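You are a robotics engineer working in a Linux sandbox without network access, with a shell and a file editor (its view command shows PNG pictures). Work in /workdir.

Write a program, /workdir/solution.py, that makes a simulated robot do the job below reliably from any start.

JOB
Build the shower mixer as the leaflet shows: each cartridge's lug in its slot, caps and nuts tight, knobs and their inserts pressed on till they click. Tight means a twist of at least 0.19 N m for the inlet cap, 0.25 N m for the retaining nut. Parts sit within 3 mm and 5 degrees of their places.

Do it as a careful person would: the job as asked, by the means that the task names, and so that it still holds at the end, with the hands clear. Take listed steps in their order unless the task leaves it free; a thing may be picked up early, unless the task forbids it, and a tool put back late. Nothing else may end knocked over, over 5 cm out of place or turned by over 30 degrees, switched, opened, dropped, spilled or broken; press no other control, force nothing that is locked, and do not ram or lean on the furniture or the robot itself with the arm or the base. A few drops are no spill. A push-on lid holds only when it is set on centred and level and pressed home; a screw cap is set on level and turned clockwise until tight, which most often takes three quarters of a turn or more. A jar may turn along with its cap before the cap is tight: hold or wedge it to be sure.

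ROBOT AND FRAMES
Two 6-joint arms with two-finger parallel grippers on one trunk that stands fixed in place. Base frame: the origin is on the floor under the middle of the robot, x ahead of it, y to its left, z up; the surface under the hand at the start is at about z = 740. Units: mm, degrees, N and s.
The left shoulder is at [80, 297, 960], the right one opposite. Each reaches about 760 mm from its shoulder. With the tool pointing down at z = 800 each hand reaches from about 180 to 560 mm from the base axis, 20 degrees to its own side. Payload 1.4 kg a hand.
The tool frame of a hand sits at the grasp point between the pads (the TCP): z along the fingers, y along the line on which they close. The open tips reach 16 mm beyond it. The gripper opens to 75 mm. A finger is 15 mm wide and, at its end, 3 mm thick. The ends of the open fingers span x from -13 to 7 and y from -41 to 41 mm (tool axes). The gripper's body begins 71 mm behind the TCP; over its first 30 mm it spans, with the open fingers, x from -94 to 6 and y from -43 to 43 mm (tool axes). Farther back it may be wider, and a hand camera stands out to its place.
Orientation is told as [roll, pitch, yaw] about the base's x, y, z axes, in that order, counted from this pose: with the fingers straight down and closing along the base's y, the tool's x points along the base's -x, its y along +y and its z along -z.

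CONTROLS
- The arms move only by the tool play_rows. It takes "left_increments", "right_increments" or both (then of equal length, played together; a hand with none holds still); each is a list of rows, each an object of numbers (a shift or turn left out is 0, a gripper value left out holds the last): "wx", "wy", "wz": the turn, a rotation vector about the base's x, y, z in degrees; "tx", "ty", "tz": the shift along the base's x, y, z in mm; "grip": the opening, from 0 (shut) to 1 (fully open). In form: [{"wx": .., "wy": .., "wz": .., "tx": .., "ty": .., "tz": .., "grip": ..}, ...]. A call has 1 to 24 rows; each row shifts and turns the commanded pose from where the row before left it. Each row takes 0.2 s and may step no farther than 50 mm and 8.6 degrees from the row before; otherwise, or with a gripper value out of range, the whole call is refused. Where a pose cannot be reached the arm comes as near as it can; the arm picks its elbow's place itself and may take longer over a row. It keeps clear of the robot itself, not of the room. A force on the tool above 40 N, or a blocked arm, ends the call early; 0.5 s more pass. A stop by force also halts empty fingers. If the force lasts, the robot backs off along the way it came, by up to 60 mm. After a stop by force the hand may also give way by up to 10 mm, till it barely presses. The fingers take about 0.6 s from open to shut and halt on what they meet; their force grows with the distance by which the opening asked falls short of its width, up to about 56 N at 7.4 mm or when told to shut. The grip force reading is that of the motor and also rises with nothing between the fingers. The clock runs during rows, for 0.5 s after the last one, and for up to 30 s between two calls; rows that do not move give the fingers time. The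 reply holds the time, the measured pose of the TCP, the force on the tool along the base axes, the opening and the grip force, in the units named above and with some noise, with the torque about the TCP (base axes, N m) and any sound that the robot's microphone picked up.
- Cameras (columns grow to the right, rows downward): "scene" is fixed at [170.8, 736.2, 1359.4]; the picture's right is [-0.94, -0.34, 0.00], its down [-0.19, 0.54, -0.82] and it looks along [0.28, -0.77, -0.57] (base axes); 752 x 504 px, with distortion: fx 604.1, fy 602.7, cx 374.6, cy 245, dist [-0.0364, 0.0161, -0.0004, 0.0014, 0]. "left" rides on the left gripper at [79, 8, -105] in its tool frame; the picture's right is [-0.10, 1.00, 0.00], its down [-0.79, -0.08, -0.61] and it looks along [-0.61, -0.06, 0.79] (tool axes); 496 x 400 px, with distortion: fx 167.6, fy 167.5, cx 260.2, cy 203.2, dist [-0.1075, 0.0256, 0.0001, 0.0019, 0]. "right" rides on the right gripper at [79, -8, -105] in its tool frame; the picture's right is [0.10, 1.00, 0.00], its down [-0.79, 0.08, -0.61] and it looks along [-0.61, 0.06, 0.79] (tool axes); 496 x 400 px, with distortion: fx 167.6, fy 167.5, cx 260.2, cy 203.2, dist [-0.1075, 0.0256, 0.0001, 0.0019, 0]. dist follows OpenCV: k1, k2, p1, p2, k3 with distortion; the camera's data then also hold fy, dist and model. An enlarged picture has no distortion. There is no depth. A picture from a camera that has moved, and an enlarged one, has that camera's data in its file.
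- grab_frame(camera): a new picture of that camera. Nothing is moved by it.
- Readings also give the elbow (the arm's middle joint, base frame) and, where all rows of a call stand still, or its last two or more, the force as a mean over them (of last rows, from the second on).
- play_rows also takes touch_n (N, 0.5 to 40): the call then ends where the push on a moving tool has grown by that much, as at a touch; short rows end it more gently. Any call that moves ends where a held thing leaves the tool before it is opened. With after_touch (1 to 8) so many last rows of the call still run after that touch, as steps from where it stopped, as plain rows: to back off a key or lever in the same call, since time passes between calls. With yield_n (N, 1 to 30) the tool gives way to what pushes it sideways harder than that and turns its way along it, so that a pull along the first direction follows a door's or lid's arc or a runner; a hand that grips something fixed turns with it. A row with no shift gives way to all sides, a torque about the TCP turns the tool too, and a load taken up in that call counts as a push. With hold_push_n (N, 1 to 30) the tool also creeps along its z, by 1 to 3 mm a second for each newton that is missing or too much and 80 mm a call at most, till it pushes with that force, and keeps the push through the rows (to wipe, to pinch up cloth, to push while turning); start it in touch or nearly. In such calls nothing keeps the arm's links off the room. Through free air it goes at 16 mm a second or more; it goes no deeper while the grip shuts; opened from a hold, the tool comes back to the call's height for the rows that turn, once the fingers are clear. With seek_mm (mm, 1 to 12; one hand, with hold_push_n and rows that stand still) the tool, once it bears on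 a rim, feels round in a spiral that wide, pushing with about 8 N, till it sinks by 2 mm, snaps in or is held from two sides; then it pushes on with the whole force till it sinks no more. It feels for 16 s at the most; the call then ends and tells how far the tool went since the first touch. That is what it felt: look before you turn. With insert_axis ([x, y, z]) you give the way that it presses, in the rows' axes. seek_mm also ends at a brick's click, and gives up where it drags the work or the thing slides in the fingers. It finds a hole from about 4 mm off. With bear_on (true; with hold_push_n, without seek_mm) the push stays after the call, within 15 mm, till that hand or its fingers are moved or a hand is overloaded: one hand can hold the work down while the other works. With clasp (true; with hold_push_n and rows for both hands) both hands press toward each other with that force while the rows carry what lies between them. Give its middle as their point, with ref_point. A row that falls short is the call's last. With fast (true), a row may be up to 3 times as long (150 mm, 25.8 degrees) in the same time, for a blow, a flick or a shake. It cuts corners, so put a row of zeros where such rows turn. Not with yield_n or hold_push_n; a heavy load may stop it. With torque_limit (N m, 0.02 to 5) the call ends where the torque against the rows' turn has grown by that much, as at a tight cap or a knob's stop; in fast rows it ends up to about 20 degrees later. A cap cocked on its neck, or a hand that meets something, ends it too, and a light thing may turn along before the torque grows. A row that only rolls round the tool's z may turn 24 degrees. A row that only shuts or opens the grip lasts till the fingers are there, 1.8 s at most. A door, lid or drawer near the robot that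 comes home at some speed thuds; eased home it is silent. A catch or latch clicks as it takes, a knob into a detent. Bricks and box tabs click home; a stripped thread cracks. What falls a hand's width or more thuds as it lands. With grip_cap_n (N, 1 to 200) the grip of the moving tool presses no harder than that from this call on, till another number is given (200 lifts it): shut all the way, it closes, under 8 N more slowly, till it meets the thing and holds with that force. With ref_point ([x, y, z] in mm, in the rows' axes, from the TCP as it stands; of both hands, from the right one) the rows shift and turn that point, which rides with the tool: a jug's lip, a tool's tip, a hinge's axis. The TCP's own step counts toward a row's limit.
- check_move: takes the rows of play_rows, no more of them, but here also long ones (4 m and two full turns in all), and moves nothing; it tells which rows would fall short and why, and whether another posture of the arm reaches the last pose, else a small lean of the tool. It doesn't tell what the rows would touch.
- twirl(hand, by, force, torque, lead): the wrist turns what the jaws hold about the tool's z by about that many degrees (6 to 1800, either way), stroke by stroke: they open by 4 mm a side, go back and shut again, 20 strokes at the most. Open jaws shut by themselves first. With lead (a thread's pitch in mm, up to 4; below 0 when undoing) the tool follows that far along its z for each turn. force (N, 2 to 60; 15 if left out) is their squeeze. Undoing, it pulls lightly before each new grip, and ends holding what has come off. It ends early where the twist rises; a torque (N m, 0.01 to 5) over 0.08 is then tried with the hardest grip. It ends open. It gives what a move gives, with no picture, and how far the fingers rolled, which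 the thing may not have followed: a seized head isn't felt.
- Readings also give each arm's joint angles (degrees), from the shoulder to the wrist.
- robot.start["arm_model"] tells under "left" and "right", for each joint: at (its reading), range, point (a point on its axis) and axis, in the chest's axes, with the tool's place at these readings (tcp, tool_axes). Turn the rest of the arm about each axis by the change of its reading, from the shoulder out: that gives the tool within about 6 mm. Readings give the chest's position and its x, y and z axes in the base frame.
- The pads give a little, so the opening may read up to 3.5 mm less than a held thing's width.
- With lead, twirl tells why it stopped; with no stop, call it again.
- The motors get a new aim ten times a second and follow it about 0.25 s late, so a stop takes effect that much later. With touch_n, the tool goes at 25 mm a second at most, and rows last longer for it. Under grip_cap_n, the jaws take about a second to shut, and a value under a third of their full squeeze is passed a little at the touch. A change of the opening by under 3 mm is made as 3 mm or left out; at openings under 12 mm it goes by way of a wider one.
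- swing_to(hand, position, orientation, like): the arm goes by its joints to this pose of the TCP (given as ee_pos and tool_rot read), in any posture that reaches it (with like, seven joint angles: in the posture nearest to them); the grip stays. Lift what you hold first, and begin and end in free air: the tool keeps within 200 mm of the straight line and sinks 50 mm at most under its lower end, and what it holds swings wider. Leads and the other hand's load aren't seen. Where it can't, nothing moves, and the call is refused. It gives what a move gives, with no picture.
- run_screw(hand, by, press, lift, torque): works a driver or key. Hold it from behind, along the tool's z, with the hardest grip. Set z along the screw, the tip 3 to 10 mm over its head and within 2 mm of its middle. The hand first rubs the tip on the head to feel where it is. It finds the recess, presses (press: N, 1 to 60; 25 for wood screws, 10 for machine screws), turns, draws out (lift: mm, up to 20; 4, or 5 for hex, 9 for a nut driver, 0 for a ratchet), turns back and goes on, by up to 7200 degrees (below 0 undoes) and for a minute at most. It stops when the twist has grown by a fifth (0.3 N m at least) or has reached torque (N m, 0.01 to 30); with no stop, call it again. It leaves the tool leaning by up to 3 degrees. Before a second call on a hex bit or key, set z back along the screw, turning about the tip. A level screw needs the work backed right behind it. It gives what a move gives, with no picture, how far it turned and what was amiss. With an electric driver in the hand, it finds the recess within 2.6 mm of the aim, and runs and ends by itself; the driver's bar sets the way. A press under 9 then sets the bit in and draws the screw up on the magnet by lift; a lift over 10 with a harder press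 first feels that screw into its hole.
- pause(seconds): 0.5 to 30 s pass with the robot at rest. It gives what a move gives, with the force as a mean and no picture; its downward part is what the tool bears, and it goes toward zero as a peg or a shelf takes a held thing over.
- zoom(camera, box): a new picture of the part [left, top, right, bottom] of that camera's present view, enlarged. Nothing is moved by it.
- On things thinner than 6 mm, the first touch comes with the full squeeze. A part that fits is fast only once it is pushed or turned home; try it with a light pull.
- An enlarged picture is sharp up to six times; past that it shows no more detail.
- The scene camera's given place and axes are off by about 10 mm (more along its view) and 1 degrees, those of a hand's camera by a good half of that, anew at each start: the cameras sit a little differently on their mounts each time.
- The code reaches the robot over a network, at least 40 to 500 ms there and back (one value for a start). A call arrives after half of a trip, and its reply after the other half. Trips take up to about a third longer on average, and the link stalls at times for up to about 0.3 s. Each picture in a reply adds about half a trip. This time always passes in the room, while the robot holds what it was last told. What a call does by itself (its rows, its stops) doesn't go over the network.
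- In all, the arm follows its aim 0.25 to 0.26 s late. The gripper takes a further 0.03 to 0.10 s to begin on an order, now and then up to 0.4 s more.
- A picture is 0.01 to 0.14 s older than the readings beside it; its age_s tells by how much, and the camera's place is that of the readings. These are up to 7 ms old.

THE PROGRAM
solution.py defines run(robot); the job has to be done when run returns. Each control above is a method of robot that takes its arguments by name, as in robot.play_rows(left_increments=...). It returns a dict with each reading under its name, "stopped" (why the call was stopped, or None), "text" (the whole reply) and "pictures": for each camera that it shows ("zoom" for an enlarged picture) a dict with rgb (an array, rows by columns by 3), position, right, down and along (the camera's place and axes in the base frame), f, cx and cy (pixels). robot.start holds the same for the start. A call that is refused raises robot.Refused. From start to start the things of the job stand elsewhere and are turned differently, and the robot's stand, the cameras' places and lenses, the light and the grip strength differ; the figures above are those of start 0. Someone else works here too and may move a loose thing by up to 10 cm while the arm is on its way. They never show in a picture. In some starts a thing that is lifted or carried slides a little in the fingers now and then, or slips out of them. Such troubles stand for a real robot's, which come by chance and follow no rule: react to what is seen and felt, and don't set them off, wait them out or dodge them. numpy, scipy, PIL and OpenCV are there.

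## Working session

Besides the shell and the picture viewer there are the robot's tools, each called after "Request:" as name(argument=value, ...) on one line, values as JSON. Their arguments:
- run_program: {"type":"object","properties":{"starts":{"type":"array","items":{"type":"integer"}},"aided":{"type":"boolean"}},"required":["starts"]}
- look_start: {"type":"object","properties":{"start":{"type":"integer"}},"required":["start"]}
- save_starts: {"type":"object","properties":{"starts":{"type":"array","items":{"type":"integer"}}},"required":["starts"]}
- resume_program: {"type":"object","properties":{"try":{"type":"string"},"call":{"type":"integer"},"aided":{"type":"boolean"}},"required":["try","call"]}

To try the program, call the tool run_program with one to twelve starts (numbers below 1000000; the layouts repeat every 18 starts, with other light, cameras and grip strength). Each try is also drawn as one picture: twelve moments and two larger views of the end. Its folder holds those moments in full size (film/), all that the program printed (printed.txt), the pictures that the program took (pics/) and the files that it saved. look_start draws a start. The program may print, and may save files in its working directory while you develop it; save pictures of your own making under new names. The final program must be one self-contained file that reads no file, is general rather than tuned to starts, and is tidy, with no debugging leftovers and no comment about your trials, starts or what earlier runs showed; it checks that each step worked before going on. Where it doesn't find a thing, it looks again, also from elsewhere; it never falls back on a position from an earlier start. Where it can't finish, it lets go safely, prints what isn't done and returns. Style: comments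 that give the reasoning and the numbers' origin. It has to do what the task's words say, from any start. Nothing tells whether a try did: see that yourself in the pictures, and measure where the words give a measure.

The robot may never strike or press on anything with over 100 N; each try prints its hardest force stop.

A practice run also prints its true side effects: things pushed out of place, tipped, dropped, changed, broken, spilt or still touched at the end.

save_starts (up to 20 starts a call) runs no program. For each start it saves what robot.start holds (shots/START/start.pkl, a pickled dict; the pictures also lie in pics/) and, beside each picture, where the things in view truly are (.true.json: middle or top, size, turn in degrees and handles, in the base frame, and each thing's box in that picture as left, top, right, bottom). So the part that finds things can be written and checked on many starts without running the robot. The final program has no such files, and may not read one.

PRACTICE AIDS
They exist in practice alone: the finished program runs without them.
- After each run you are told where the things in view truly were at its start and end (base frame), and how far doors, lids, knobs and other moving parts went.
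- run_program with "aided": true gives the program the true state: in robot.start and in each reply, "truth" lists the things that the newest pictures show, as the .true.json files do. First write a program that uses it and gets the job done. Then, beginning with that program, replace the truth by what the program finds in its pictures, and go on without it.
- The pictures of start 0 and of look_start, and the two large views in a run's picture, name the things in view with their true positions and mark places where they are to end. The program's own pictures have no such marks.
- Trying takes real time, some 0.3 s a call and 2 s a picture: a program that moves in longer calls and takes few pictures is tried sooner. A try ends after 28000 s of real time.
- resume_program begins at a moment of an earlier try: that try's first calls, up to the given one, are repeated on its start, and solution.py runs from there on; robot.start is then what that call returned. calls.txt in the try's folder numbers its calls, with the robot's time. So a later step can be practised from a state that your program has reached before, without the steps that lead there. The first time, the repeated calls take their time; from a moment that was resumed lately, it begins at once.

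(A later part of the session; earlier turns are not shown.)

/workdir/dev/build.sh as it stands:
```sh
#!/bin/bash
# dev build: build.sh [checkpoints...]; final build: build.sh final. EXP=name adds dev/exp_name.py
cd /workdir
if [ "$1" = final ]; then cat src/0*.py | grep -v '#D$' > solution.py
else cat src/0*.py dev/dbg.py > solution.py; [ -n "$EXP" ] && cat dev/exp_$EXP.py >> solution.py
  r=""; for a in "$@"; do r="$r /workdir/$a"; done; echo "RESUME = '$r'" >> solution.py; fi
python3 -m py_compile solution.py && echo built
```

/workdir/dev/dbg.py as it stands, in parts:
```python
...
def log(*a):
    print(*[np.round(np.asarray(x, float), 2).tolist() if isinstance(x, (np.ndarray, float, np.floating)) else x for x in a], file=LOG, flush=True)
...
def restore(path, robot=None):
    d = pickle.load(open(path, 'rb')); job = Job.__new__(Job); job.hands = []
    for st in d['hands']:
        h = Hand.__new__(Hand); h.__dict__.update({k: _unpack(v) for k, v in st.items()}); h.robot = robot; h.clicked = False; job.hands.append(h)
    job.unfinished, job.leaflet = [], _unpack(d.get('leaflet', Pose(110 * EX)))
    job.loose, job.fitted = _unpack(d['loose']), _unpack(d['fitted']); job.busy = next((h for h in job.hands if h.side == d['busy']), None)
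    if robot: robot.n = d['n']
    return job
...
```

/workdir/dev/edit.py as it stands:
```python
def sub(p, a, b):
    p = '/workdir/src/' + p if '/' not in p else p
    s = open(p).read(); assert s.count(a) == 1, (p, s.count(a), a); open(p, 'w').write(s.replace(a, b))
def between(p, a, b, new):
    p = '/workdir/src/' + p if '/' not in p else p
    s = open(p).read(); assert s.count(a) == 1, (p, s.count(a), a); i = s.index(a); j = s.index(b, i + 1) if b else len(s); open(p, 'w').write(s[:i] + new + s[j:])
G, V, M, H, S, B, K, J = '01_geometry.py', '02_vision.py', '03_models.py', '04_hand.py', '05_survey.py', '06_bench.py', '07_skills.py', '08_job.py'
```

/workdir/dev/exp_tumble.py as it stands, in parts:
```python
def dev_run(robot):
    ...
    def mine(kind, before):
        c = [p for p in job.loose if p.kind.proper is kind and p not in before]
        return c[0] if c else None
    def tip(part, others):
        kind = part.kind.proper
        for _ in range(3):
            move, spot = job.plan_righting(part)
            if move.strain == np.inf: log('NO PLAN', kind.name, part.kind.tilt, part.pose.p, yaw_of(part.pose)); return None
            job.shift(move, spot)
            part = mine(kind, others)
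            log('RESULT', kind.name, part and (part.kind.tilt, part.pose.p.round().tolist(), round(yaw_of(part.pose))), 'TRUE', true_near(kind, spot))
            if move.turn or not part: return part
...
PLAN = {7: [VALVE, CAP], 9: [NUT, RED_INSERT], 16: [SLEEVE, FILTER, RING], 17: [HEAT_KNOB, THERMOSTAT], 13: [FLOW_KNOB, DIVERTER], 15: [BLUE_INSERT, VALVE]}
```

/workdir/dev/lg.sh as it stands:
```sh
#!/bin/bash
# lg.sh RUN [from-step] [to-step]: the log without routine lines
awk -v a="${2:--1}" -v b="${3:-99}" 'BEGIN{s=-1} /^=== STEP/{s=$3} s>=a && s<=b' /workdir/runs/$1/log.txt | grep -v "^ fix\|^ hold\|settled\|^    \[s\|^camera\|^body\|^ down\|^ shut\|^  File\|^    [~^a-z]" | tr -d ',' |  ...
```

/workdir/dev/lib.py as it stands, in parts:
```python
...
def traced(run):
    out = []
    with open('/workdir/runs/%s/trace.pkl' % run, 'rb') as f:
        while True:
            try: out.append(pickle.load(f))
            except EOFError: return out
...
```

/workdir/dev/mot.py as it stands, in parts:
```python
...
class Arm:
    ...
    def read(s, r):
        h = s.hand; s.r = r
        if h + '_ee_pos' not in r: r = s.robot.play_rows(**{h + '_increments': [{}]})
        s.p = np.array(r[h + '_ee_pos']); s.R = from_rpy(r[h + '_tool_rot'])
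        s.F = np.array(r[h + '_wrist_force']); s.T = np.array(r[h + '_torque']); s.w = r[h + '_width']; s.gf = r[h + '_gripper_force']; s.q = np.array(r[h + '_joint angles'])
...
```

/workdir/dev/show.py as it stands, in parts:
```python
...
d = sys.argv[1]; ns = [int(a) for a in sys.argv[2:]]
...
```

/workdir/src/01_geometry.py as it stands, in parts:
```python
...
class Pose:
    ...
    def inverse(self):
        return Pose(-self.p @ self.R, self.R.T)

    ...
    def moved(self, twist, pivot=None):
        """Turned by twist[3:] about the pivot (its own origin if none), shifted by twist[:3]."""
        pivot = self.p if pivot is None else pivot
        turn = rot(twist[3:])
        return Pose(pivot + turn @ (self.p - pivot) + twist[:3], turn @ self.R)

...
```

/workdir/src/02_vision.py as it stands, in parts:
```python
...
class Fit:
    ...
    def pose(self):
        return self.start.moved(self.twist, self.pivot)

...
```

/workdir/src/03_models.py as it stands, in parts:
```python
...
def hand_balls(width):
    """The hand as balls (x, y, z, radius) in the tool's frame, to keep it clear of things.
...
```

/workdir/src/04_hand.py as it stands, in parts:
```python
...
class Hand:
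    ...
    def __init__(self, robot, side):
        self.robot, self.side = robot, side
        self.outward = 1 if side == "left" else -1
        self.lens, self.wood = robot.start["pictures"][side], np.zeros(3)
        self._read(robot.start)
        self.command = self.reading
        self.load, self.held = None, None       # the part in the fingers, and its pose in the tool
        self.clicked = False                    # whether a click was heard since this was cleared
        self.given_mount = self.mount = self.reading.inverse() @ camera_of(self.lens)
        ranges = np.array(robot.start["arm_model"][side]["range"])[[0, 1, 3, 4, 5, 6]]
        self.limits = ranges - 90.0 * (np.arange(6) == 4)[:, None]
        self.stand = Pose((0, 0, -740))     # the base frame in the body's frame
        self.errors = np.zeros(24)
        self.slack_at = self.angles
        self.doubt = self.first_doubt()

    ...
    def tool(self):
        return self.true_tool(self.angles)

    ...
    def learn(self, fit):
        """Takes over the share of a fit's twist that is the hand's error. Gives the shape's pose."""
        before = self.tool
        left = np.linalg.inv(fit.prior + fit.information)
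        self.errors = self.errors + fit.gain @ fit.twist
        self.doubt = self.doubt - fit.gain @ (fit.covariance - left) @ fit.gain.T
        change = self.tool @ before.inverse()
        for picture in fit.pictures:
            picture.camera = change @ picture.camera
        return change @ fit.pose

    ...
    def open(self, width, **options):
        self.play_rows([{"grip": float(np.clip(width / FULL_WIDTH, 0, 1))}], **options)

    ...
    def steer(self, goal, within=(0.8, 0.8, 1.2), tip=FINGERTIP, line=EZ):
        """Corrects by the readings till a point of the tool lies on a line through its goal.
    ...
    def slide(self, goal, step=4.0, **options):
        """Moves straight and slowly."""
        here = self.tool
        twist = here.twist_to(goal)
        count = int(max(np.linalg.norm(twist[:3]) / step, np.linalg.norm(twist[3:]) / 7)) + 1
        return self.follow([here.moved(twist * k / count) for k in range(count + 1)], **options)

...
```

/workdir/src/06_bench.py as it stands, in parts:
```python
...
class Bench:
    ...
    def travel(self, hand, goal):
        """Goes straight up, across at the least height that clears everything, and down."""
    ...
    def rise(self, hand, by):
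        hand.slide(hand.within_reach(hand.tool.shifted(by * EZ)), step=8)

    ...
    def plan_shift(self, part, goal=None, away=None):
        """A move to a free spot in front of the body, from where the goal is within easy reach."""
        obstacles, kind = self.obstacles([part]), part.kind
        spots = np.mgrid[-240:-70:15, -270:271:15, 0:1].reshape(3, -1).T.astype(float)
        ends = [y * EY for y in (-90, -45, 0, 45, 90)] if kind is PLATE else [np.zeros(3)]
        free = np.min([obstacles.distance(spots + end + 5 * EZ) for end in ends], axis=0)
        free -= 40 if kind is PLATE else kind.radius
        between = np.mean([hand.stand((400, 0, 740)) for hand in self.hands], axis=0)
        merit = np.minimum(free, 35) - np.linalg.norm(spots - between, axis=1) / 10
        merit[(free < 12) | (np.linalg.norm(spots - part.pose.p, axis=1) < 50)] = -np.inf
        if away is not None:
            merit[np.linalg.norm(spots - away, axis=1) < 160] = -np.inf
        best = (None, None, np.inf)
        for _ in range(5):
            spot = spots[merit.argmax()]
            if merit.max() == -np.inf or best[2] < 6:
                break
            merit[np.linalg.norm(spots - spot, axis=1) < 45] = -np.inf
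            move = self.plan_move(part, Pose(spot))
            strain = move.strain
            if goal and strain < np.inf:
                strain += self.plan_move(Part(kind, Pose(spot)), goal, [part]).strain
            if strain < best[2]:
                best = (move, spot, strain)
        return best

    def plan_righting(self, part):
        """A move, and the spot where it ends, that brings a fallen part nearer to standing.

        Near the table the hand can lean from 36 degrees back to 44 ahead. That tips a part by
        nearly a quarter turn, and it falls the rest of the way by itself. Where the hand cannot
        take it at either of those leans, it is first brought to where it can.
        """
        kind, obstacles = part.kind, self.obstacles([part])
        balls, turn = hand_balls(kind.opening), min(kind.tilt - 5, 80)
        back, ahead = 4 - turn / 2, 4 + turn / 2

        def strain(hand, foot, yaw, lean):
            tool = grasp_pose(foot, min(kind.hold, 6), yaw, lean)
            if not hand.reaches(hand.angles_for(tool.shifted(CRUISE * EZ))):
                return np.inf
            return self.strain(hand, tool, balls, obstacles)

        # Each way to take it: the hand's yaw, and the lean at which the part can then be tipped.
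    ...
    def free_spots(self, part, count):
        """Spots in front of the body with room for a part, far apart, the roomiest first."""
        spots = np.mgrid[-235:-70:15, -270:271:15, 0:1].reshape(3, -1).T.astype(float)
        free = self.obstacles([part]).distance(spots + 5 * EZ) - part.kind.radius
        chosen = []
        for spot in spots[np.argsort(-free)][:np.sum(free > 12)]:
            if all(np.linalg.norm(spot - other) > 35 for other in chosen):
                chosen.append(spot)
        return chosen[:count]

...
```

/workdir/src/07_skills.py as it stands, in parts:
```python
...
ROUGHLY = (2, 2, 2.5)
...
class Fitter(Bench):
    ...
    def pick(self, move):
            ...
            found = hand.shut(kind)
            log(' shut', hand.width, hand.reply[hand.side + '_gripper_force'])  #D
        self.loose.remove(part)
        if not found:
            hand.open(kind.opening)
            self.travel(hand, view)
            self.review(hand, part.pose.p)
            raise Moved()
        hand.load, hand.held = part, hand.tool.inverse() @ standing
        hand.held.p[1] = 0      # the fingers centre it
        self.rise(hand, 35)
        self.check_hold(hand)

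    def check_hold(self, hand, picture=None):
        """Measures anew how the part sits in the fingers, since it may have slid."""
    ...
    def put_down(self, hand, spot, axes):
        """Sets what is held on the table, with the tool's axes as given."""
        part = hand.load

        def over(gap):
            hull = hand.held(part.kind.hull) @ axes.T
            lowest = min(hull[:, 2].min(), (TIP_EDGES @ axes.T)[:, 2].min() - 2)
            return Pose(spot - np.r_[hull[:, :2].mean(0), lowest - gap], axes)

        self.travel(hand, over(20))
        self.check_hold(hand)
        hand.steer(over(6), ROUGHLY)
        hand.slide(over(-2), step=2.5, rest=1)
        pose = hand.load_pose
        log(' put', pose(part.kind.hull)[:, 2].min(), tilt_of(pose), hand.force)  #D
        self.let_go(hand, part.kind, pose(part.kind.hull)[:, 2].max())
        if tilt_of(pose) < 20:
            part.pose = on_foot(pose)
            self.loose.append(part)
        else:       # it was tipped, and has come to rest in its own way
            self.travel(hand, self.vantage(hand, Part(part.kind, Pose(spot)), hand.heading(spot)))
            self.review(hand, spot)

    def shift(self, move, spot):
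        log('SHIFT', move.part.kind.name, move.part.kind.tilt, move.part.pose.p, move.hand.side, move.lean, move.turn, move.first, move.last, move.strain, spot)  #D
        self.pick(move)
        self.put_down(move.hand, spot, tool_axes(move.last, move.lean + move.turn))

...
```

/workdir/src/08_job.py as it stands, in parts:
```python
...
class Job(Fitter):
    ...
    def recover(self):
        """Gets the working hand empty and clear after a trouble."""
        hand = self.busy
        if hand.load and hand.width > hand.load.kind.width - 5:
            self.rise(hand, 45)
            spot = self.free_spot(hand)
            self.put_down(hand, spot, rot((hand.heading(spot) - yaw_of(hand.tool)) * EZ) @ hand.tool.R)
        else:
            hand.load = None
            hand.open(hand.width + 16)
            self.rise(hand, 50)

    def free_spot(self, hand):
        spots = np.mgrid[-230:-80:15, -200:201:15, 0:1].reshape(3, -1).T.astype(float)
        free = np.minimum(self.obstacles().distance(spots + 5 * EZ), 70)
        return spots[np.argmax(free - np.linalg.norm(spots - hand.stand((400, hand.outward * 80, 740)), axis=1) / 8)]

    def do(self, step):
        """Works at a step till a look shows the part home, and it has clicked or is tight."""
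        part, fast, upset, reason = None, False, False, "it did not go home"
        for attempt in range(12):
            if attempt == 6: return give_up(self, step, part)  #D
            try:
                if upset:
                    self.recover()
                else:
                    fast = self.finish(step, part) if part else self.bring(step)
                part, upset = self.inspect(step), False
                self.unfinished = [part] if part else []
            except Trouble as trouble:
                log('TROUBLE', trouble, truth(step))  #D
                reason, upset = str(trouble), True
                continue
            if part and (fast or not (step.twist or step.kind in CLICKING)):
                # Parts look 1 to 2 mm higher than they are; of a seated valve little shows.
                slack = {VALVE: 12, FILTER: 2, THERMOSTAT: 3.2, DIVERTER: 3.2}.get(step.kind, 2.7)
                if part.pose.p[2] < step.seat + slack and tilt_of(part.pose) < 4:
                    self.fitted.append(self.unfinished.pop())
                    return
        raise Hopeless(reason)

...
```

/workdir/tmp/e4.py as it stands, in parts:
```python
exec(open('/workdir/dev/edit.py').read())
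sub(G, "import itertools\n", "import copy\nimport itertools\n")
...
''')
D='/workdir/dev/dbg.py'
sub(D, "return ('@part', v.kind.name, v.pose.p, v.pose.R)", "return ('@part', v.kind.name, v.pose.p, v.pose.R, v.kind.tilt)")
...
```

```bash
cd /workdir && W=190 dev/lg.sh 056_start7 | sed -n 1,45p | grep -v TEXT; ls runs/056_start7/s*.jpg | wc -l; cat dev/show.py; cat tmp/t61.py; python3 dev/show.py 056_start7 1 2 3 4 5 6 7 8 9 10 11 12
```

```text
=== STEP 0 check valve call 49
SHIFT check valve 180 [-213.0 119.18 -0.0] right 44.0 -80.0 62.06 69.35 3.98 [-235.0 -165.0 0.0]
 see check valve 0.76 [1.09 -0.61 1.96 0.33 -0.3 0.01]
 see check valve 0.7 [0.99 -0.35 -0.41 -0.16 -0.04 -0.05]
   steered 1 [1.17 -0.2 -1.77] 0.51
   steered 5 [0.45 0.38 0.2] 0.67
   steered 2 [0.44 -0.52 -0.29] 0.39
 put 6.17 80.27 [-0.3 0.3 4.1]
  seen anew check valve 90 0.69 [-233.21 -158.04 0.0] 68.94
RESULT check valve (90 [-233.0 -158.0 0.0] 69) TRUE ([-175.0 -182.0 8.0] 161.0 90)
--- flipping
SHIFT check valve 90 [-233.21 -158.04 0.0] right 44.0 -80.0 68.94 57.6 4.32 [-235.0 -210.0 0.0]
 see check valve 0.72 [-3.39 1.66 0.4 -0.01 0.06 1.01]
 see check valve 0.69 [-1.39 2.75 -0.42 -1.42 0.5 0.86]
   steered 2 [-1.56 0.75 -0.89] 0.55
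   steered 4 [-0.04 -0.06 -1.15] 0.89
CRASH ve.turn))
<run_path>.Trouble: something is in the way of the right hand

  STOP right stopped in row 17 (right hand): the arm was blocked (hand on something outside); the commanded pose is now the measured one [-0.4 -1.1 1.4] [0.04 0.01 0.0]
=== STEP 0 inlet cap call 127
SHIFT inlet cap 180 [-165.83 -118.84 0.0] right 44.0 -80.0 30.59 57.6 3.01 [-235.0 -210.0 0.0]
 see inlet cap 0.71 [0.61 -1.32 0.39 0.31 -0.68 -0.01]
 see inlet cap 0.66 [-0.81 -0.45 -0.02 0.13 -0.79 0.01]
   steered 1 [-1.57 0.15 -1.66] 1.01
   steered 2 [-0.24 -0.42 0.09] 0.26
   steered 2 [-1.04 -1.6 -0.26] 0.31
 put 3.84 79.86 [-1.0 0.0 2.0]
11
import sys, cv2, numpy as np
d = sys.argv[1]; ns = [int(a) for a in sys.argv[2:]]
ims = [cv2.imread('/workdir/runs/%s/s%03d.jpg' % (d, n)) for n in ns]
cols = min(len(ims), 3 if len(ims) != 4 else 2); h, w = ims[0].shape[:2]
s = min(1, 1500 / (cols * w)); w, h = int(w * s), int(h * s)
ims = [cv2.resize(i, (w, h), interpolation=cv2.INTER_AREA) for i in ims]
while len(ims) % cols: ims.append(np.zeros_like(ims[0]))
cv2.imwrite('/workdir/tmp/m.png', np.vstack([np.hstack(ims[i:i + cols]) for i in range(0, len(ims), cols)]))
exec(open('/workdir/dev/lib.py').read())
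run=sys.argv[1]; lim=int(sys.argv[2])
M=moves(run); k=0
for i,m in enumerate(M):
    if m['r']['stopped'] and 'torque' not in m['r']['stopped'] and 'twist' not in m['r']['stopped']:
        k+=1
        if k>lim: break
        for mm in M[i-int(sys.argv[3]):i+1]:
            r=mm['r']; s=mm['side']
            print(mm['n'],s,'<'.join(mm['names'][1:5]),mm['rows'],'q',mm['q1'].round(0),'pos',np.round(r[s+'_ee_pos']),np.round(r[s+'_tool_rot']),'w',r[s+'_width'],'F',mm['F'][:3].round(0),(r['stopped'] or '')[:60])
        print()[ WARN:0@0.024] global loadsave.cpp:275 findDecoder imread_('/workdir/runs/056_start7/s012.jpg'): can't open/read file: check file path/integrity
Traceback (most recent call last):
  File "/workdir/dev/show.py", line 6, in <module>
    ims = [cv2.resize(i, (w, h), interpolation=cv2.INTER_AREA) for i in ims]
           ~~~~~~~~~~^^^^^^^^^^^^^^^^^^^^^^^^^^^^^^^^^^^^^^^^^
cv2.error: OpenCV(4.12.0) /io/opencv/modules/imgproc/src/resize.cpp:4208: error: (-215:Assertion failed) !ssize.empty() in function 'resize'
```

View /workdir/runs/056_start7/film.png

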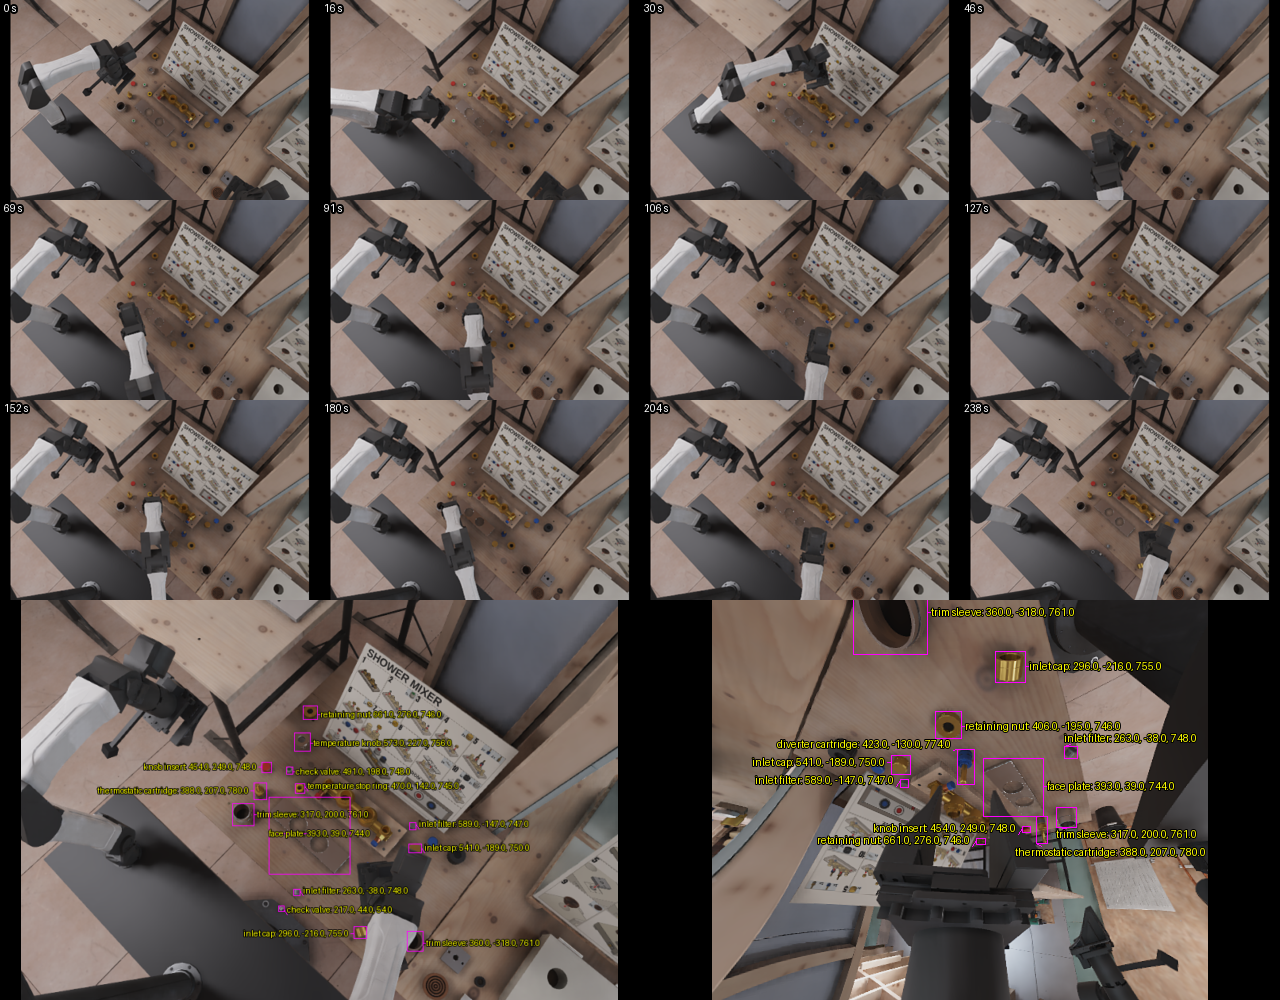

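```bash
cd /workdir && cat > tmp/calls.py <<'EOF'
exec(open('/workdir/dev/lib.py').read())
run=sys.argv[1]; a, b = int(sys.argv[2]), int(sys.argv[3])
for n, names, k, r in traced(run):
    if a <= n <= b:
        s = 'left' if k.get('left_increments') else 'right'
        print(n, s[0], '<'.join(names[1:5])[-38:], len(k[s+'_increments']), 'q', np.round(r[s+'_joint angles']).astype(int)[[0,1,3,4,5,6]], 'p', np.round(r[s+'_ee_pos']).astype(int), np.round(r[s+'_tool_rot']).astype(int), 'w', round(r[s+'_width']), 'F', np.round(r[s+'_wrist_force']).astype(int), (r['stopped'] or '')[:40])
EOF
python3 tmp/calls.py 056_start7 86 104; python3 dev/show.py 056_start7 1 2 3 4 5 6 7 9 10; python3 -c "
import pickle; d=pickle.load(open('/workdir/shots/7/start.pkl','rb')); print(d['arm_model']['right']['range'])"; sed -n 75,143p src/01_geometry.py
```

```text
86 r play<play_angles<inch<steer 3 q [ 11  17 156 -17  51 -49] p [ 291 -174  760] [  6 -44  66] w 32 F [-1  0  0] 
87 r play<play_angles<inch<steer 2 q [ 11  17 156 -16  51 -49] p [ 287 -175  759] [  7 -44  66] w 32 F [ 0  0 -1] 
88 r play<play_angles<inch<steer 3 q [ 11  18 156 -16  51 -49] p [ 287 -173  755] [  8 -44  65] w 32 F [-1  0  0] 
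89 r play<play_angles<inch<steer 2 q [ 11  18 156 -16  51 -49] p [ 288 -174  755] [  8 -44  65] w 32 F [-1  0  0] 
90 r play<play_angles<inch<steer 2 q [ 11  18 156 -16  51 -49] p [ 287 -174  755] [  8 -44  65] w 32 F [1 0 1] 
91 r play<play_angles<inch<steer 2 q [ 11  18 156 -16  51 -49] p [ 286 -174  755] [  8 -44  65] w 32 F [0 0 0] 
92 r shut<pick<shift<tip 1 q [ 11  18 156 -16  50 -49] p [ 286 -174  755] [  8 -44  65] w 15 F [-1  0  1] 
93 r play<play_angles<follow<slide 5 q [ 11   7 154  -3  50 -49] p [ 288 -173  794] [  8 -44  66] w 15 F [ 0  0 -1] 
95 r play<play_angles<go<travel 24 q [ 27  32 105  66  91 -26] p [ 288 -210  842] [ 9 20 55] w 15 F [-2 -1 -1] 
96 r play<play_angles<go<travel 11 q [ 32  52  94  69 102 -20] p [ 299 -212  786] [ 2 36 55] w 15 F [-1  0  0] 
98 r play<play_angles<inch<steer 4 q [ 32  55  91  70 103 -19] p [ 303 -210  777] [ 2 38 56] w 15 F [-1  0  5] 
99 r play<play_angles<inch<steer 3 q [ 32  56  89  73 103 -19] p [ 300 -212  782] [ 3 40 57] w 15 F [ 0  0 10] 
100 r play<play_angles<inch<steer 5 q [ 32  54  93  68 103 -19] p [ 299 -212  776] [ 1 38 56] w 15 F [ 1  1 10] 
101 r play<play_angles<inch<steer 3 q [ 32  55  91  71 103 -19] p [ 299 -212  779] [ 1 39 56] w 15 F [-2  0 15] 
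102 r play<play_angles<follow<slide 6 q [ 32  53  92  72 103 -19] p [ 301 -212  793] [ 1 38 55] w 15 F [ 0  0 -1] 
103 r play<play_angles<go<travel 24 q [ 44  58  70  87  97 -11] p [ 296 -114  825] [ 1 37 57] w 15 F [-2 -2  1] 
104 r play<play_angles<go<travel 1 q [ 44  58  70  87  97 -11] p [ 296 -114  825] [ 1 37 57] w 15 F [-1 -1  0] 
[[-148.0, 173.0], [-88.0, 118.0], [0.0, 0.0], [2.0, 175.0], [-88.0, 88.0], [2.0, 178.0], [-118.0, 118.0]]


def upright(p, yaw=0.0):
    return Pose(p, rot(yaw * EZ))


def yaw_of(pose):
    """The heading of a part or of the tool: both have their y axis level and to their left."""
    return np.degrees(np.arctan2(-pose.R[0, 1], pose.R[1, 1]))


def tilt_of(pose):
    return np.degrees(np.arccos(np.clip(pose.R[2, 2], -1, 1)))


def circle(radius, z):
    angles = np.arange(16)[:, None] * np.pi / 8
    return radius * (np.cos(angles) * EX + np.sin(angles) * EY) + z * EZ


def corners_of(low, high):
    return np.array(list(itertools.product(*zip(low, high))), float)


# The arm, from robot.start["arm_model"]: the first axis stands at FOOT, the shoulder lies 20 mm
# out from it, then come upper arm, forearm, the link to the wrist's centre, and the hand, whose
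# TCP lies 43 mm beside the last axis. The elbow reads 13.76 when it is straight.
FOOT = {"left": np.array([60.0, 300.0, 960.0]), "right": np.array([60.0, -300.0, 960.0])}
SHOULDER, UPPER_ARM, FOREARM, WRIST, HAND, HAND_OFFSET = 20.0, 264.0, 252.3, 73.9, 167.0, 43.0
ELBOW_STRAIGHT = 13.76


def arm_angles(side, pose):
    """The six joint angles that put the tool at a base-frame pose, or stretch it toward there."""
    x, z = pose.R[:, 0], pose.R[:, 2]
    centre = pose.p - HAND * z - HAND_OFFSET * x - FOOT[side]
    azimuth = np.arctan2(centre[1], centre[0])
    out = np.array([np.cos(azimuth), np.sin(azimuth), 0.0])
    pitch = np.arctan2(z @ out, -z[2])
    r = centre @ out - WRIST * np.sin(pitch) - SHOULDER
    h = centre[2] + WRIST * np.cos(pitch)
    cos_bend = (r * r + h * h - UPPER_ARM ** 2 - FOREARM ** 2) / (2 * UPPER_ARM * FOREARM)
    bend = np.arccos(np.clip(cos_bend, -1, 1))
    upper = np.arctan2(r, h) - np.arctan2(FOREARM * np.sin(bend), UPPER_ARM + FOREARM * np.cos(bend))
    swing = np.arcsin(z[1] * out[0] - z[0] * out[1])
    ahead = np.cos(pitch) * out + np.sin(pitch) * EZ
    spin = np.arctan2(np.cross(ahead, x) @ z, -ahead @ x)
    angles = np.degrees([azimuth, upper, bend, np.pi - pitch - upper - bend, swing, spin])
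    return angles + ELBOW_STRAIGHT * np.array([0, 0, 1, -1, 0, 0])


def arm_chain(side, q):
    """A point on each joint's axis, the axes, and the tool's pose, for the joint angles q."""
    heading = rot(q[0] * EZ)
    across = heading[:, 1]
    slope = q[1] + q[2] - ELBOW_STRAIGHT
    shoulder = FOOT[side] + SHOULDER * heading[:, 0]
    elbow = shoulder + UPPER_ARM * rot(q[1] * across)[:, 2]
    wrist = elbow + FOREARM * rot(slope * across)[:, 2]
    R = rot((slope + q[3] + ELBOW_STRAIGHT - 180) * across) @ heading @ TOOL_DOWN
    centre, fifth = wrist + WRIST * R[:, 2], -R[:, 0]
    R = rot(q[4] * fifth) @ R
    sixth = -R[:, 2]
    R = rot(q[5] * sixth) @ R
    return (np.array([FOOT[side], shoulder, elbow, wrist, centre, centre]),
            np.array([EZ, across, across, across, fifth, sixth]),
            Pose(centre + HAND * R[:, 2] + HAND_OFFSET * R[:, 0], R))
```

View /workdir/tmp/m.png

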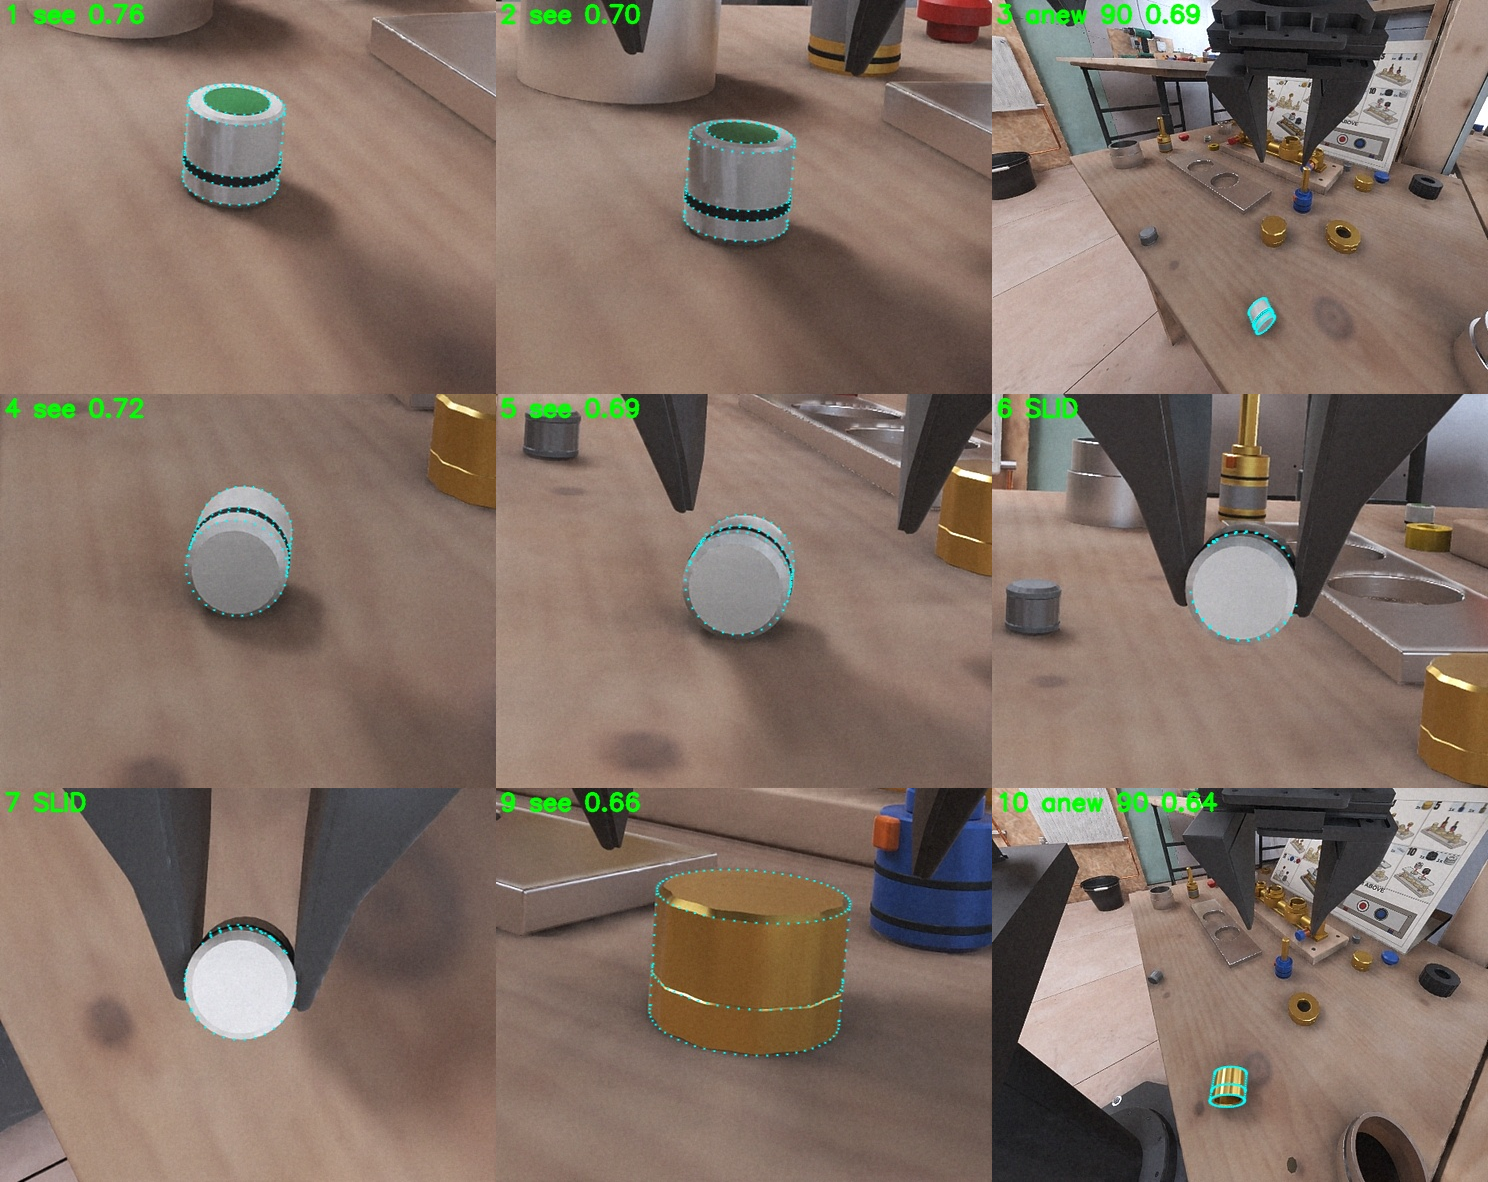

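```bash
cd /workdir && cat > tmp/e.py <<'EOF'
exec(open('/workdir/dev/edit.py').read())
sub(H, '''        self.errors = self.errors + fit.gain @ fit.twist
''', '''        self.errors = self.errors + fit.gain @ fit.twist
        self.stand, self.errors[18:] = self.stand.moved(self.errors[18:], np.zeros(3)), 0
''')
sub(H, '''        self.load, self.held = None, None       # the part in the fingers, and its pose in the tool
''', '''        self.load, self.held = None, None       # the part in the fingers, and its pose in the tool
        self.taken = None                       # the tool's axes when it took that part
''')
sub(K, '''        hand.load, hand.held = part, hand.tool.inverse() @ standing
''', '''        hand.load, hand.held, hand.taken = part, hand.tool.inverse() @ standing, hand.tool.R
''')
sub(K, '''        self.travel(hand, over(20))
        self.check_hold(hand)
        hand.steer(over(6), ROUGHLY)
        hand.slide(over(-2), step=2.5, rest=1)
''', '''        self.travel(hand, over(25))
        self.check_hold(hand)
        hand.steer(over(14), ROUGHLY)
        hand.slide(over(-2), step=2.5, rest=1)
''')
between(J, "            self.rise(hand, 45)\n", "        else:\n", '''            self.rise(hand, 45)
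            self.put_down(hand, hand.load.pose.p, hand.taken)
''')
between(J, "    def free_spot(self, hand):", "    def do(self, step):", "")
sub(B, '''        balls, turn = hand_balls(kind.opening), min(kind.tilt - 5, 80)
''', '''        # Leaning back brings the far edge of the gripper's body to about 20 mm over the table.
        balls = np.vstack([hand_balls(kind.opening), [(-94, y, -71, 12) for y in range(-40, 41, 20)]])
        turn = min(kind.tilt - 5, 80)
''')
sub(B, "spots = np.mgrid[-235:-70:15, -270:271:15, 0:1]", "spots = np.mgrid[-215:-70:15, -270:271:15, 0:1]")
sub(B, "spots = np.mgrid[-240:-70:15, -270:271:15, 0:1]", "spots = np.mgrid[-225:-70:15, -270:271:15, 0:1]")
sub('/workdir/dev/dbg.py', "h.robot = robot; h.clicked = False;", "h.robot = robot; h.clicked = False; h.stand, h.errors[18:] = h.stand.moved(h.errors[18:], np.zeros(3)), 0;")
sub('/workdir/dev/exp_tumble.py', "            job.shift(move, spot)\n", "            try: job.shift(move, spot)\n            except Moved:\n                part = mine(kind, others) or part; continue\n")
EOF
python3 tmp/e.py; sed -n 20,72p src/01_geometry.py; python3 dev/show.py 057_start9 3 4 5 6 7 8
```

```text
def unit(v):
    return v / (np.linalg.norm(v, axis=-1, keepdims=True) + 1e-12)


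def wrap(angle):
    return (angle + 180.0) % 360.0 - 180.0


def rot(vector):
    """The matrix of a rotation vector."""
    return cv2.Rodrigues(np.radians(np.asarray(vector, float)))[0]


def rot_vector(matrix):
    return Rotation.from_matrix(matrix).as_rotvec(degrees=True)


def rot_between(a, b):
    """The shortest rotation that takes the direction a to b."""
    axis = np.cross(a, b)
    return rot(unit(axis) * np.degrees(np.arctan2(np.linalg.norm(axis), a @ b)))


def tool_axes(yaw, lean):
    """The tool heading toward `yaw`, its fingers `lean` ahead of straight down, closing level."""
    return rot(yaw * EZ) @ rot(-lean * EY) @ TOOL_DOWN


class Pose:
    """A rigid placement: a @ b chains two, and calling one maps points."""

    def __init__(self, p=(0, 0, 0), R=None):
        self.p = np.array(p, float)
        self.R = np.eye(3) if R is None else R

    def __matmul__(self, other):
        return Pose(self(other.p), self.R @ other.R)

    def __call__(self, points):
        return np.asarray(points, float) @ self.R.T + self.p

    def inverse(self):
        return Pose(-self.p @ self.R, self.R.T)

    def shifted(self, shift):
        return Pose(self.p + shift, self.R)

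    def moved(self, twist, pivot=None):
        """Turned by twist[3:] about the pivot (its own origin if none), shifted by twist[:3]."""
        pivot = self.p if pivot is None else pivot
        turn = rot(twist[3:])
        return Pose(pivot + turn @ (self.p - pivot) + twist[:3], turn @ self.R)
[ WARN:0@0.020] global loadsave.cpp:275 findDecoder imread_('/workdir/runs/057_start9/s007.jpg'): can't open/read file: check file path/integrity
[ WARN:0@0.020] global loadsave.cpp:275 findDecoder imread_('/workdir/runs/057_start9/s008.jpg'): can't open/read file: check file path/integrity
Traceback (most recent call last):
  File "/workdir/dev/show.py", line 6, in <module>
    ims = [cv2.resize(i, (w, h), interpolation=cv2.INTER_AREA) for i in ims]
           ~~~~~~~~~~^^^^^^^^^^^^^^^^^^^^^^^^^^^^^^^^^^^^^^^^^
cv2.error: OpenCV(4.12.0) /io/opencv/modules/imgproc/src/resize.cpp:4208: error: (-215:Assertion failed) !ssize.empty() in function 'resize'
```

View /workdir/tmp/m.png

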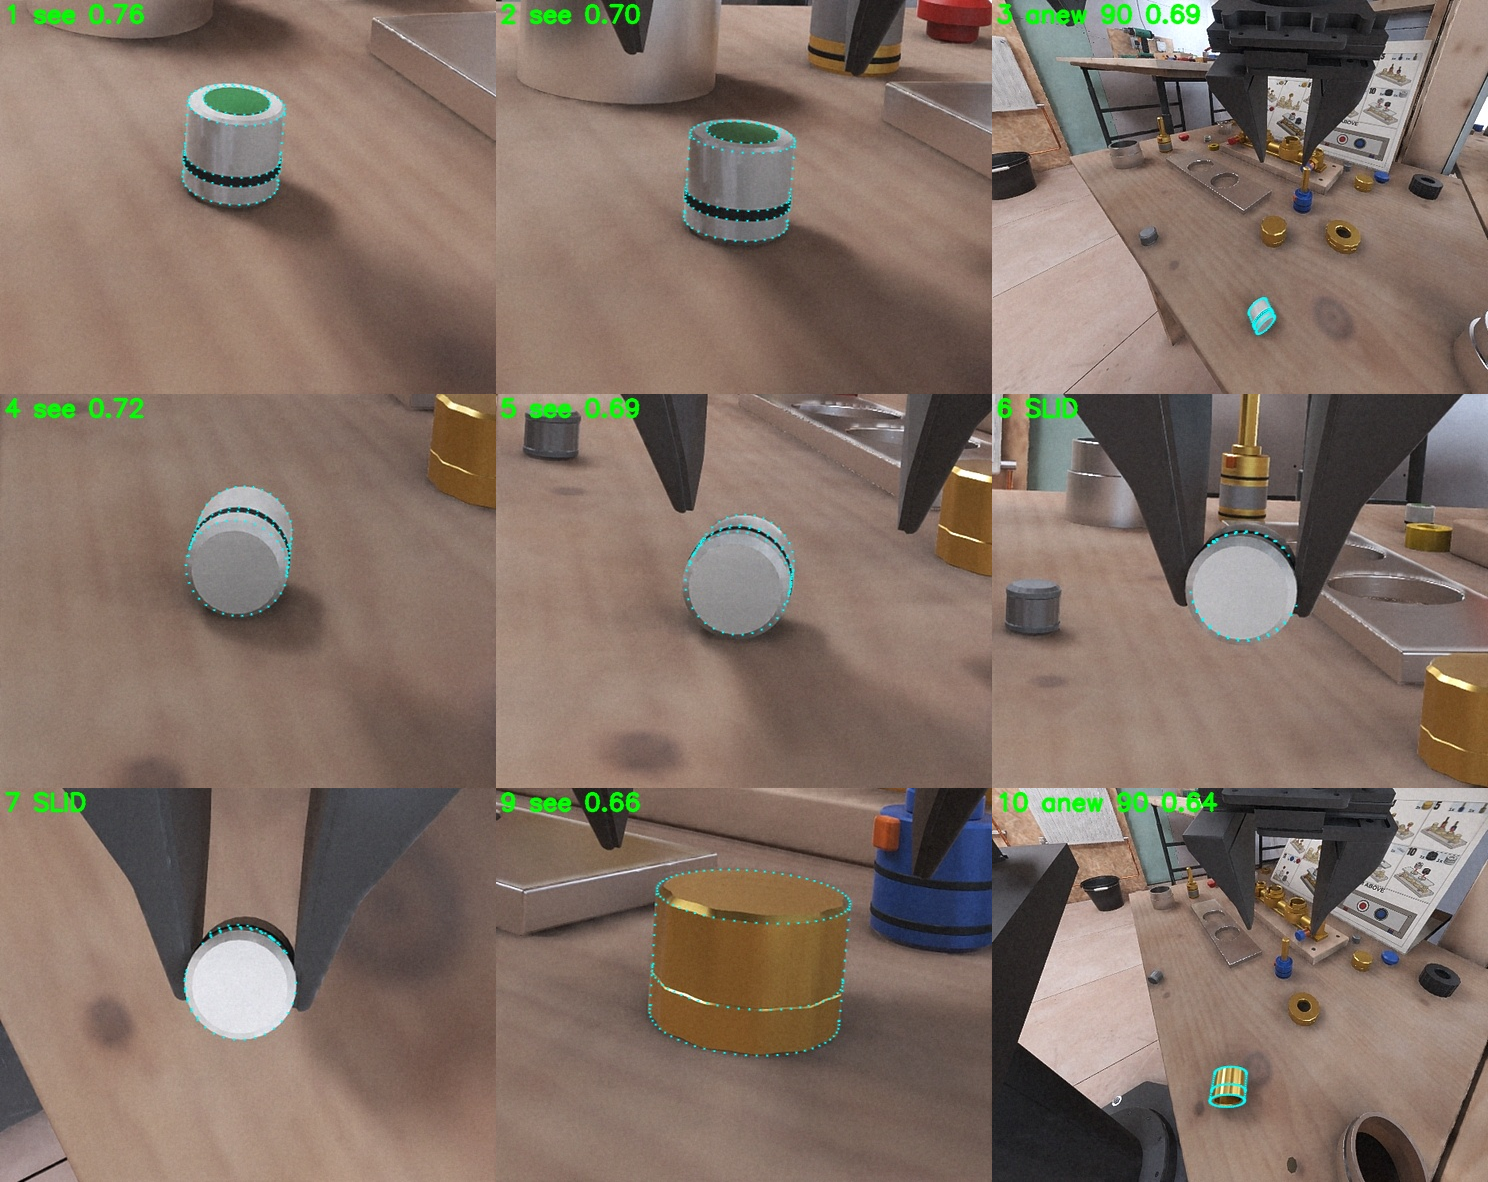

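```bash
cd /workdir && sed -i 's/^cols = /ims = [i for i in ims if i is not None]\ncols = /; s/1500 \/ (cols/1200 \/ (cols/; s/cols = min(len(ims), 3 if len(ims) != 4 else 2)/cols = min(len(ims), 4 if len(ims) > 9 else 3 if len(ims) != 4 else 2)/' dev/show.py && cat > dev/tl.sh <<'EOF'
#!/bin/bash
cd /workdir; for r in $(ls runs | tail -${1:-1}); do echo "## $r"; grep -a "STEP\|SHIFT\|RESULT\|NO PLAN\|CRASH\|Error\|Trouble\|Moved\|MISTAKEN\|^---\| put\|anew\|ALL DONE\|STOP\|TEXT\|^    \[s" runs/$r/log.txt | tr -d ',' | cut -c1-130 | awk '/^    \[s/{printf "%s", $1; next} {printf "\n%s", $0}' | uniq -w 20; echo; done
EOF
chmod +x dev/tl.sh; EXP=tumble dev/build.sh $(for s in 7 9 16 17 13 15; do echo runs/055_start$s/ck0.pkl; done)
```

```text
built
```

Request:
resume_program(try="055_start16", call=49, aided=true)

```text
start 16: the program ran to its end; ended at 192 s after 77 calls; force stops 1, the hardest at 40 N; side effects: shower stop is still touched; picture: runs/058_start16/film.png
truly, at the start (base frame, mm): check valve middle [393.0, 182.0, 748.0], turned 8.0 degrees; inlet filter middle [344.0, 166.0, 747.0], turned -113.0 degrees; check valve middle [395.0, 289.0, 748.0], turned 101.0 degrees; inlet filter middle [333.0, -318.0, 747.0], turned -33.0 degrees; thermostatic cartridge middle [296.0, 220.0, 780.0], turned -81.0 degrees; trim sleeve middle [576.0, 182.0, 761.0], turned -72.0 degrees; diverter cartridge middle [584.0, 3.0, 774.0], turned -146.0 degrees; trim sleeve middle [388.0, -156.0, 761.0], turned -86.0 degrees; temperature stop ring middle [437.0, 183.0, 745.0], turned 91.0 degrees; face plate middle [384.0, 7.0, 744.0], turned 87.0 degrees; inlet cap middle [369.0, 228.0, 750.0], turned -104.0 degrees; inlet cap middle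 [307.0, -33.0, 750.0], turned 54.0 degrees; retaining nut middle [294.0, 58.0, 746.0], turned -108.0 degrees; temperature knob middle [456.0, 243.0, 756.0], turned -94.0 degrees; knob insert middle [556.0, 243.0, 748.0], turned 20.0 degrees; retaining nut middle [315.0, -151.0, 746.0], turned -70.0 degrees
truly, at the end (base frame, mm): check valve middle [393.0, 182.0, 748.0], turned 8.0 degrees; inlet filter middle [343.0, 171.0, 747.0], turned -104.0 degrees; check valve middle [395.0, 289.0, 748.0], turned 101.0 degrees; inlet filter middle [333.0, -318.0, 747.0], turned -33.0 degrees; thermostatic cartridge middle [296.0, 220.0, 780.0], turned -81.0 degrees; trim sleeve middle [576.0, 182.0, 761.0], turned -72.0 degrees; diverter cartridge middle [584.0, 3.0, 774.0], turned -146.0 degrees; trim sleeve middle [340.0, -205.0, 761.0], turned -16.0 degrees; temperature stop ring middle [455.0, 70.0, 753.0], turned 100.0 degrees; face plate middle [385.0, 45.0, 744.0], turned 93.0 degrees; inlet cap middle [369.0, 228.0, 750.0], turned -104.0 degrees; inlet cap middle [307.0, -33.0, 750.0], turned 54.0 degrees; retaining nut middle [294.0, 58.0, 746.0], turned -108.0 degrees; temperature knob middle [456.0, 243.0, 756.0], turned -94.0 degrees; knob insert middle [556.0, 243.0, 748.0], turned 20.0 degrees; retaining nut middle [315.0, -151.0, 746.0], turned -70.0 degrees
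```

Request:
resume_program(try="055_start17", call=50, aided=true)

```text
start 17: the program ran to its end; ended at 162 s after 58 calls; force stops 0; side effects: none; picture: runs/059_start17/film.png
truly, at the start (base frame, mm): check valve middle [474.0, 164.0, 748.0], turned -84.0 degrees; inlet filter middle [314.0, 127.0, 747.0], turned 173.0 degrees; check valve middle [417.0, 227.0, 748.0], turned -139.0 degrees; inlet filter middle [408.0, -297.0, 747.0], turned -84.0 degrees; thermostatic cartridge middle [366.0, 223.0, 780.0], turned 69.0 degrees; trim sleeve middle [515.0, 231.0, 761.0], turned 0.0 degrees; diverter cartridge middle [598.0, -46.0, 774.0], turned 169.0 degrees; trim sleeve middle [461.0, -255.0, 761.0], turned -98.0 degrees; temperature stop ring middle [417.0, 161.0, 745.0], turned -69.0 degrees; face plate middle [403.0, -11.0, 744.0], turned -83.0 degrees; inlet cap middle [324.0, -244.0, 750.0], turned 161.0 degrees; inlet cap middle [313.0, -25.0, 750.0], turned 107.0 degrees; retaining nut middle [642.0, 251.0, 746.0], turned -115.0 degrees; temperature knob middle [305.0, 176.0, 756.0], turned 90.0 degrees; knob insert middle [329.0, 84.0, 748.0], turned -4.0 degrees; retaining nut middle [626.0, -283.0, 746.0], turned -107.0 degrees
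truly, at the end (base frame, mm): check valve middle [474.0, 164.0, 748.0], turned -84.0 degrees; inlet filter middle [314.0, 127.0, 747.0], turned 173.0 degrees; check valve middle [417.0, 227.0, 748.0], turned -139.0 degrees; inlet filter middle [408.0, -297.0, 747.0], turned -84.0 degrees; thermostatic cartridge middle [376.0, -276.0, 753.0], turned 152.0 degrees; trim sleeve middle [515.0, 231.0, 761.0], turned 0.0 degrees; diverter cartridge middle [598.0, -46.0, 774.0], turned 169.0 degrees; trim sleeve middle [462.0, -256.0, 761.0], turned -98.0 degrees; temperature stop ring middle [417.0, 161.0, 745.0], turned -69.0 degrees; face plate middle [403.0, -11.0, 744.0], turned -83.0 degrees; inlet cap middle [324.0, -244.0, 750.0], turned 161.0 degrees; inlet cap middle [313.0, -25.0, 750.0], turned 107.0 degrees; retaining nut middle [642.0, 251.0, 746.0], turned -115.0 degrees; temperature knob middle [305.0, 174.0, 756.0], turned 91.0 degrees; knob insert middle [329.0, 84.0, 748.0], turned -4.0 degrees; retaining nut middle [626.0, -283.0, 746.0], turned -107.0 degrees
```

Request:
resume_program(try="055_start15", call=50, aided=true)

```text
start 15: the program ran to its end; ended at 157 s after 56 calls; force stops 0; side effects: none; picture: runs/060_start15/film.png
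truly, at the start (base frame, mm): check valve middle [489.0, 306.0, 748.0], turned -24.0 degrees; inlet filter middle [335.0, 277.0, 747.0], turned 165.0 degrees; check valve middle [296.0, -86.0, 748.0], turned 166.0 degrees; inlet filter middle [374.0, 357.0, 747.0], turned 119.0 degrees; thermostatic cartridge middle [432.0, 267.0, 780.0], turned 172.0 degrees; trim sleeve middle [327.0, 221.0, 761.0], turned -108.0 degrees; diverter cartridge middle [548.0, -114.0, 774.0], turned -116.0 degrees; trim sleeve middle [498.0, -196.0, 761.0], turned -41.0 degrees; temperature stop ring middle [596.0, 140.0, 745.0], turned 92.0 degrees; face plate middle [411.0, 33.0, 744.0], turned 97.0 degrees; inlet cap middle [418.0, 210.0, 750.0], turned 153.0 degrees; inlet cap middle [306.0, -8.0, 750.0], turned 67.0 degrees; retaining nut middle [558.0, 275.0, 746.0], turned 110.0 degrees; temperature knob middle [594.0, 356.0, 756.0], turned 67.0 degrees; knob insert middle [464.0, 382.0, 748.0], turned -20.0 degrees; retaining nut middle [304.0, -146.0, 746.0], turned -119.0 degrees
truly, at the end (base frame, mm): check valve middle [489.0, 306.0, 748.0], turned -24.0 degrees; inlet filter middle [335.0, 277.0, 747.0], turned 165.0 degrees; check valve middle [316.0, 346.0, 748.0], turned -20.0 degrees; inlet filter middle [374.0, 357.0, 747.0], turned 119.0 degrees; thermostatic cartridge middle [432.0, 267.0, 780.0], turned 172.0 degrees; trim sleeve middle [327.0, 221.0, 761.0], turned -108.0 degrees; diverter cartridge middle [548.0, -114.0, 774.0], turned -116.0 degrees; trim sleeve middle [498.0, -196.0, 761.0], turned -41.0 degrees; temperature stop ring middle [596.0, 140.0, 745.0], turned 92.0 degrees; face plate middle [411.0, 33.0, 744.0], turned 97.0 degrees;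 inlet cap middle [418.0, 210.0, 750.0], turned 153.0 degrees; inlet cap middle [306.0, -8.0, 750.0], turned 67.0 degrees; retaining nut middle [558.0, 275.0, 746.0], turned 110.0 degrees; temperature knob middle [594.0, 356.0, 756.0], turned 67.0 degrees; knob insert middle [464.0, 382.0, 748.0], turned -20.0 degrees; retaining nut middle [304.0, -146.0, 746.0], turned -119.0 degrees
```

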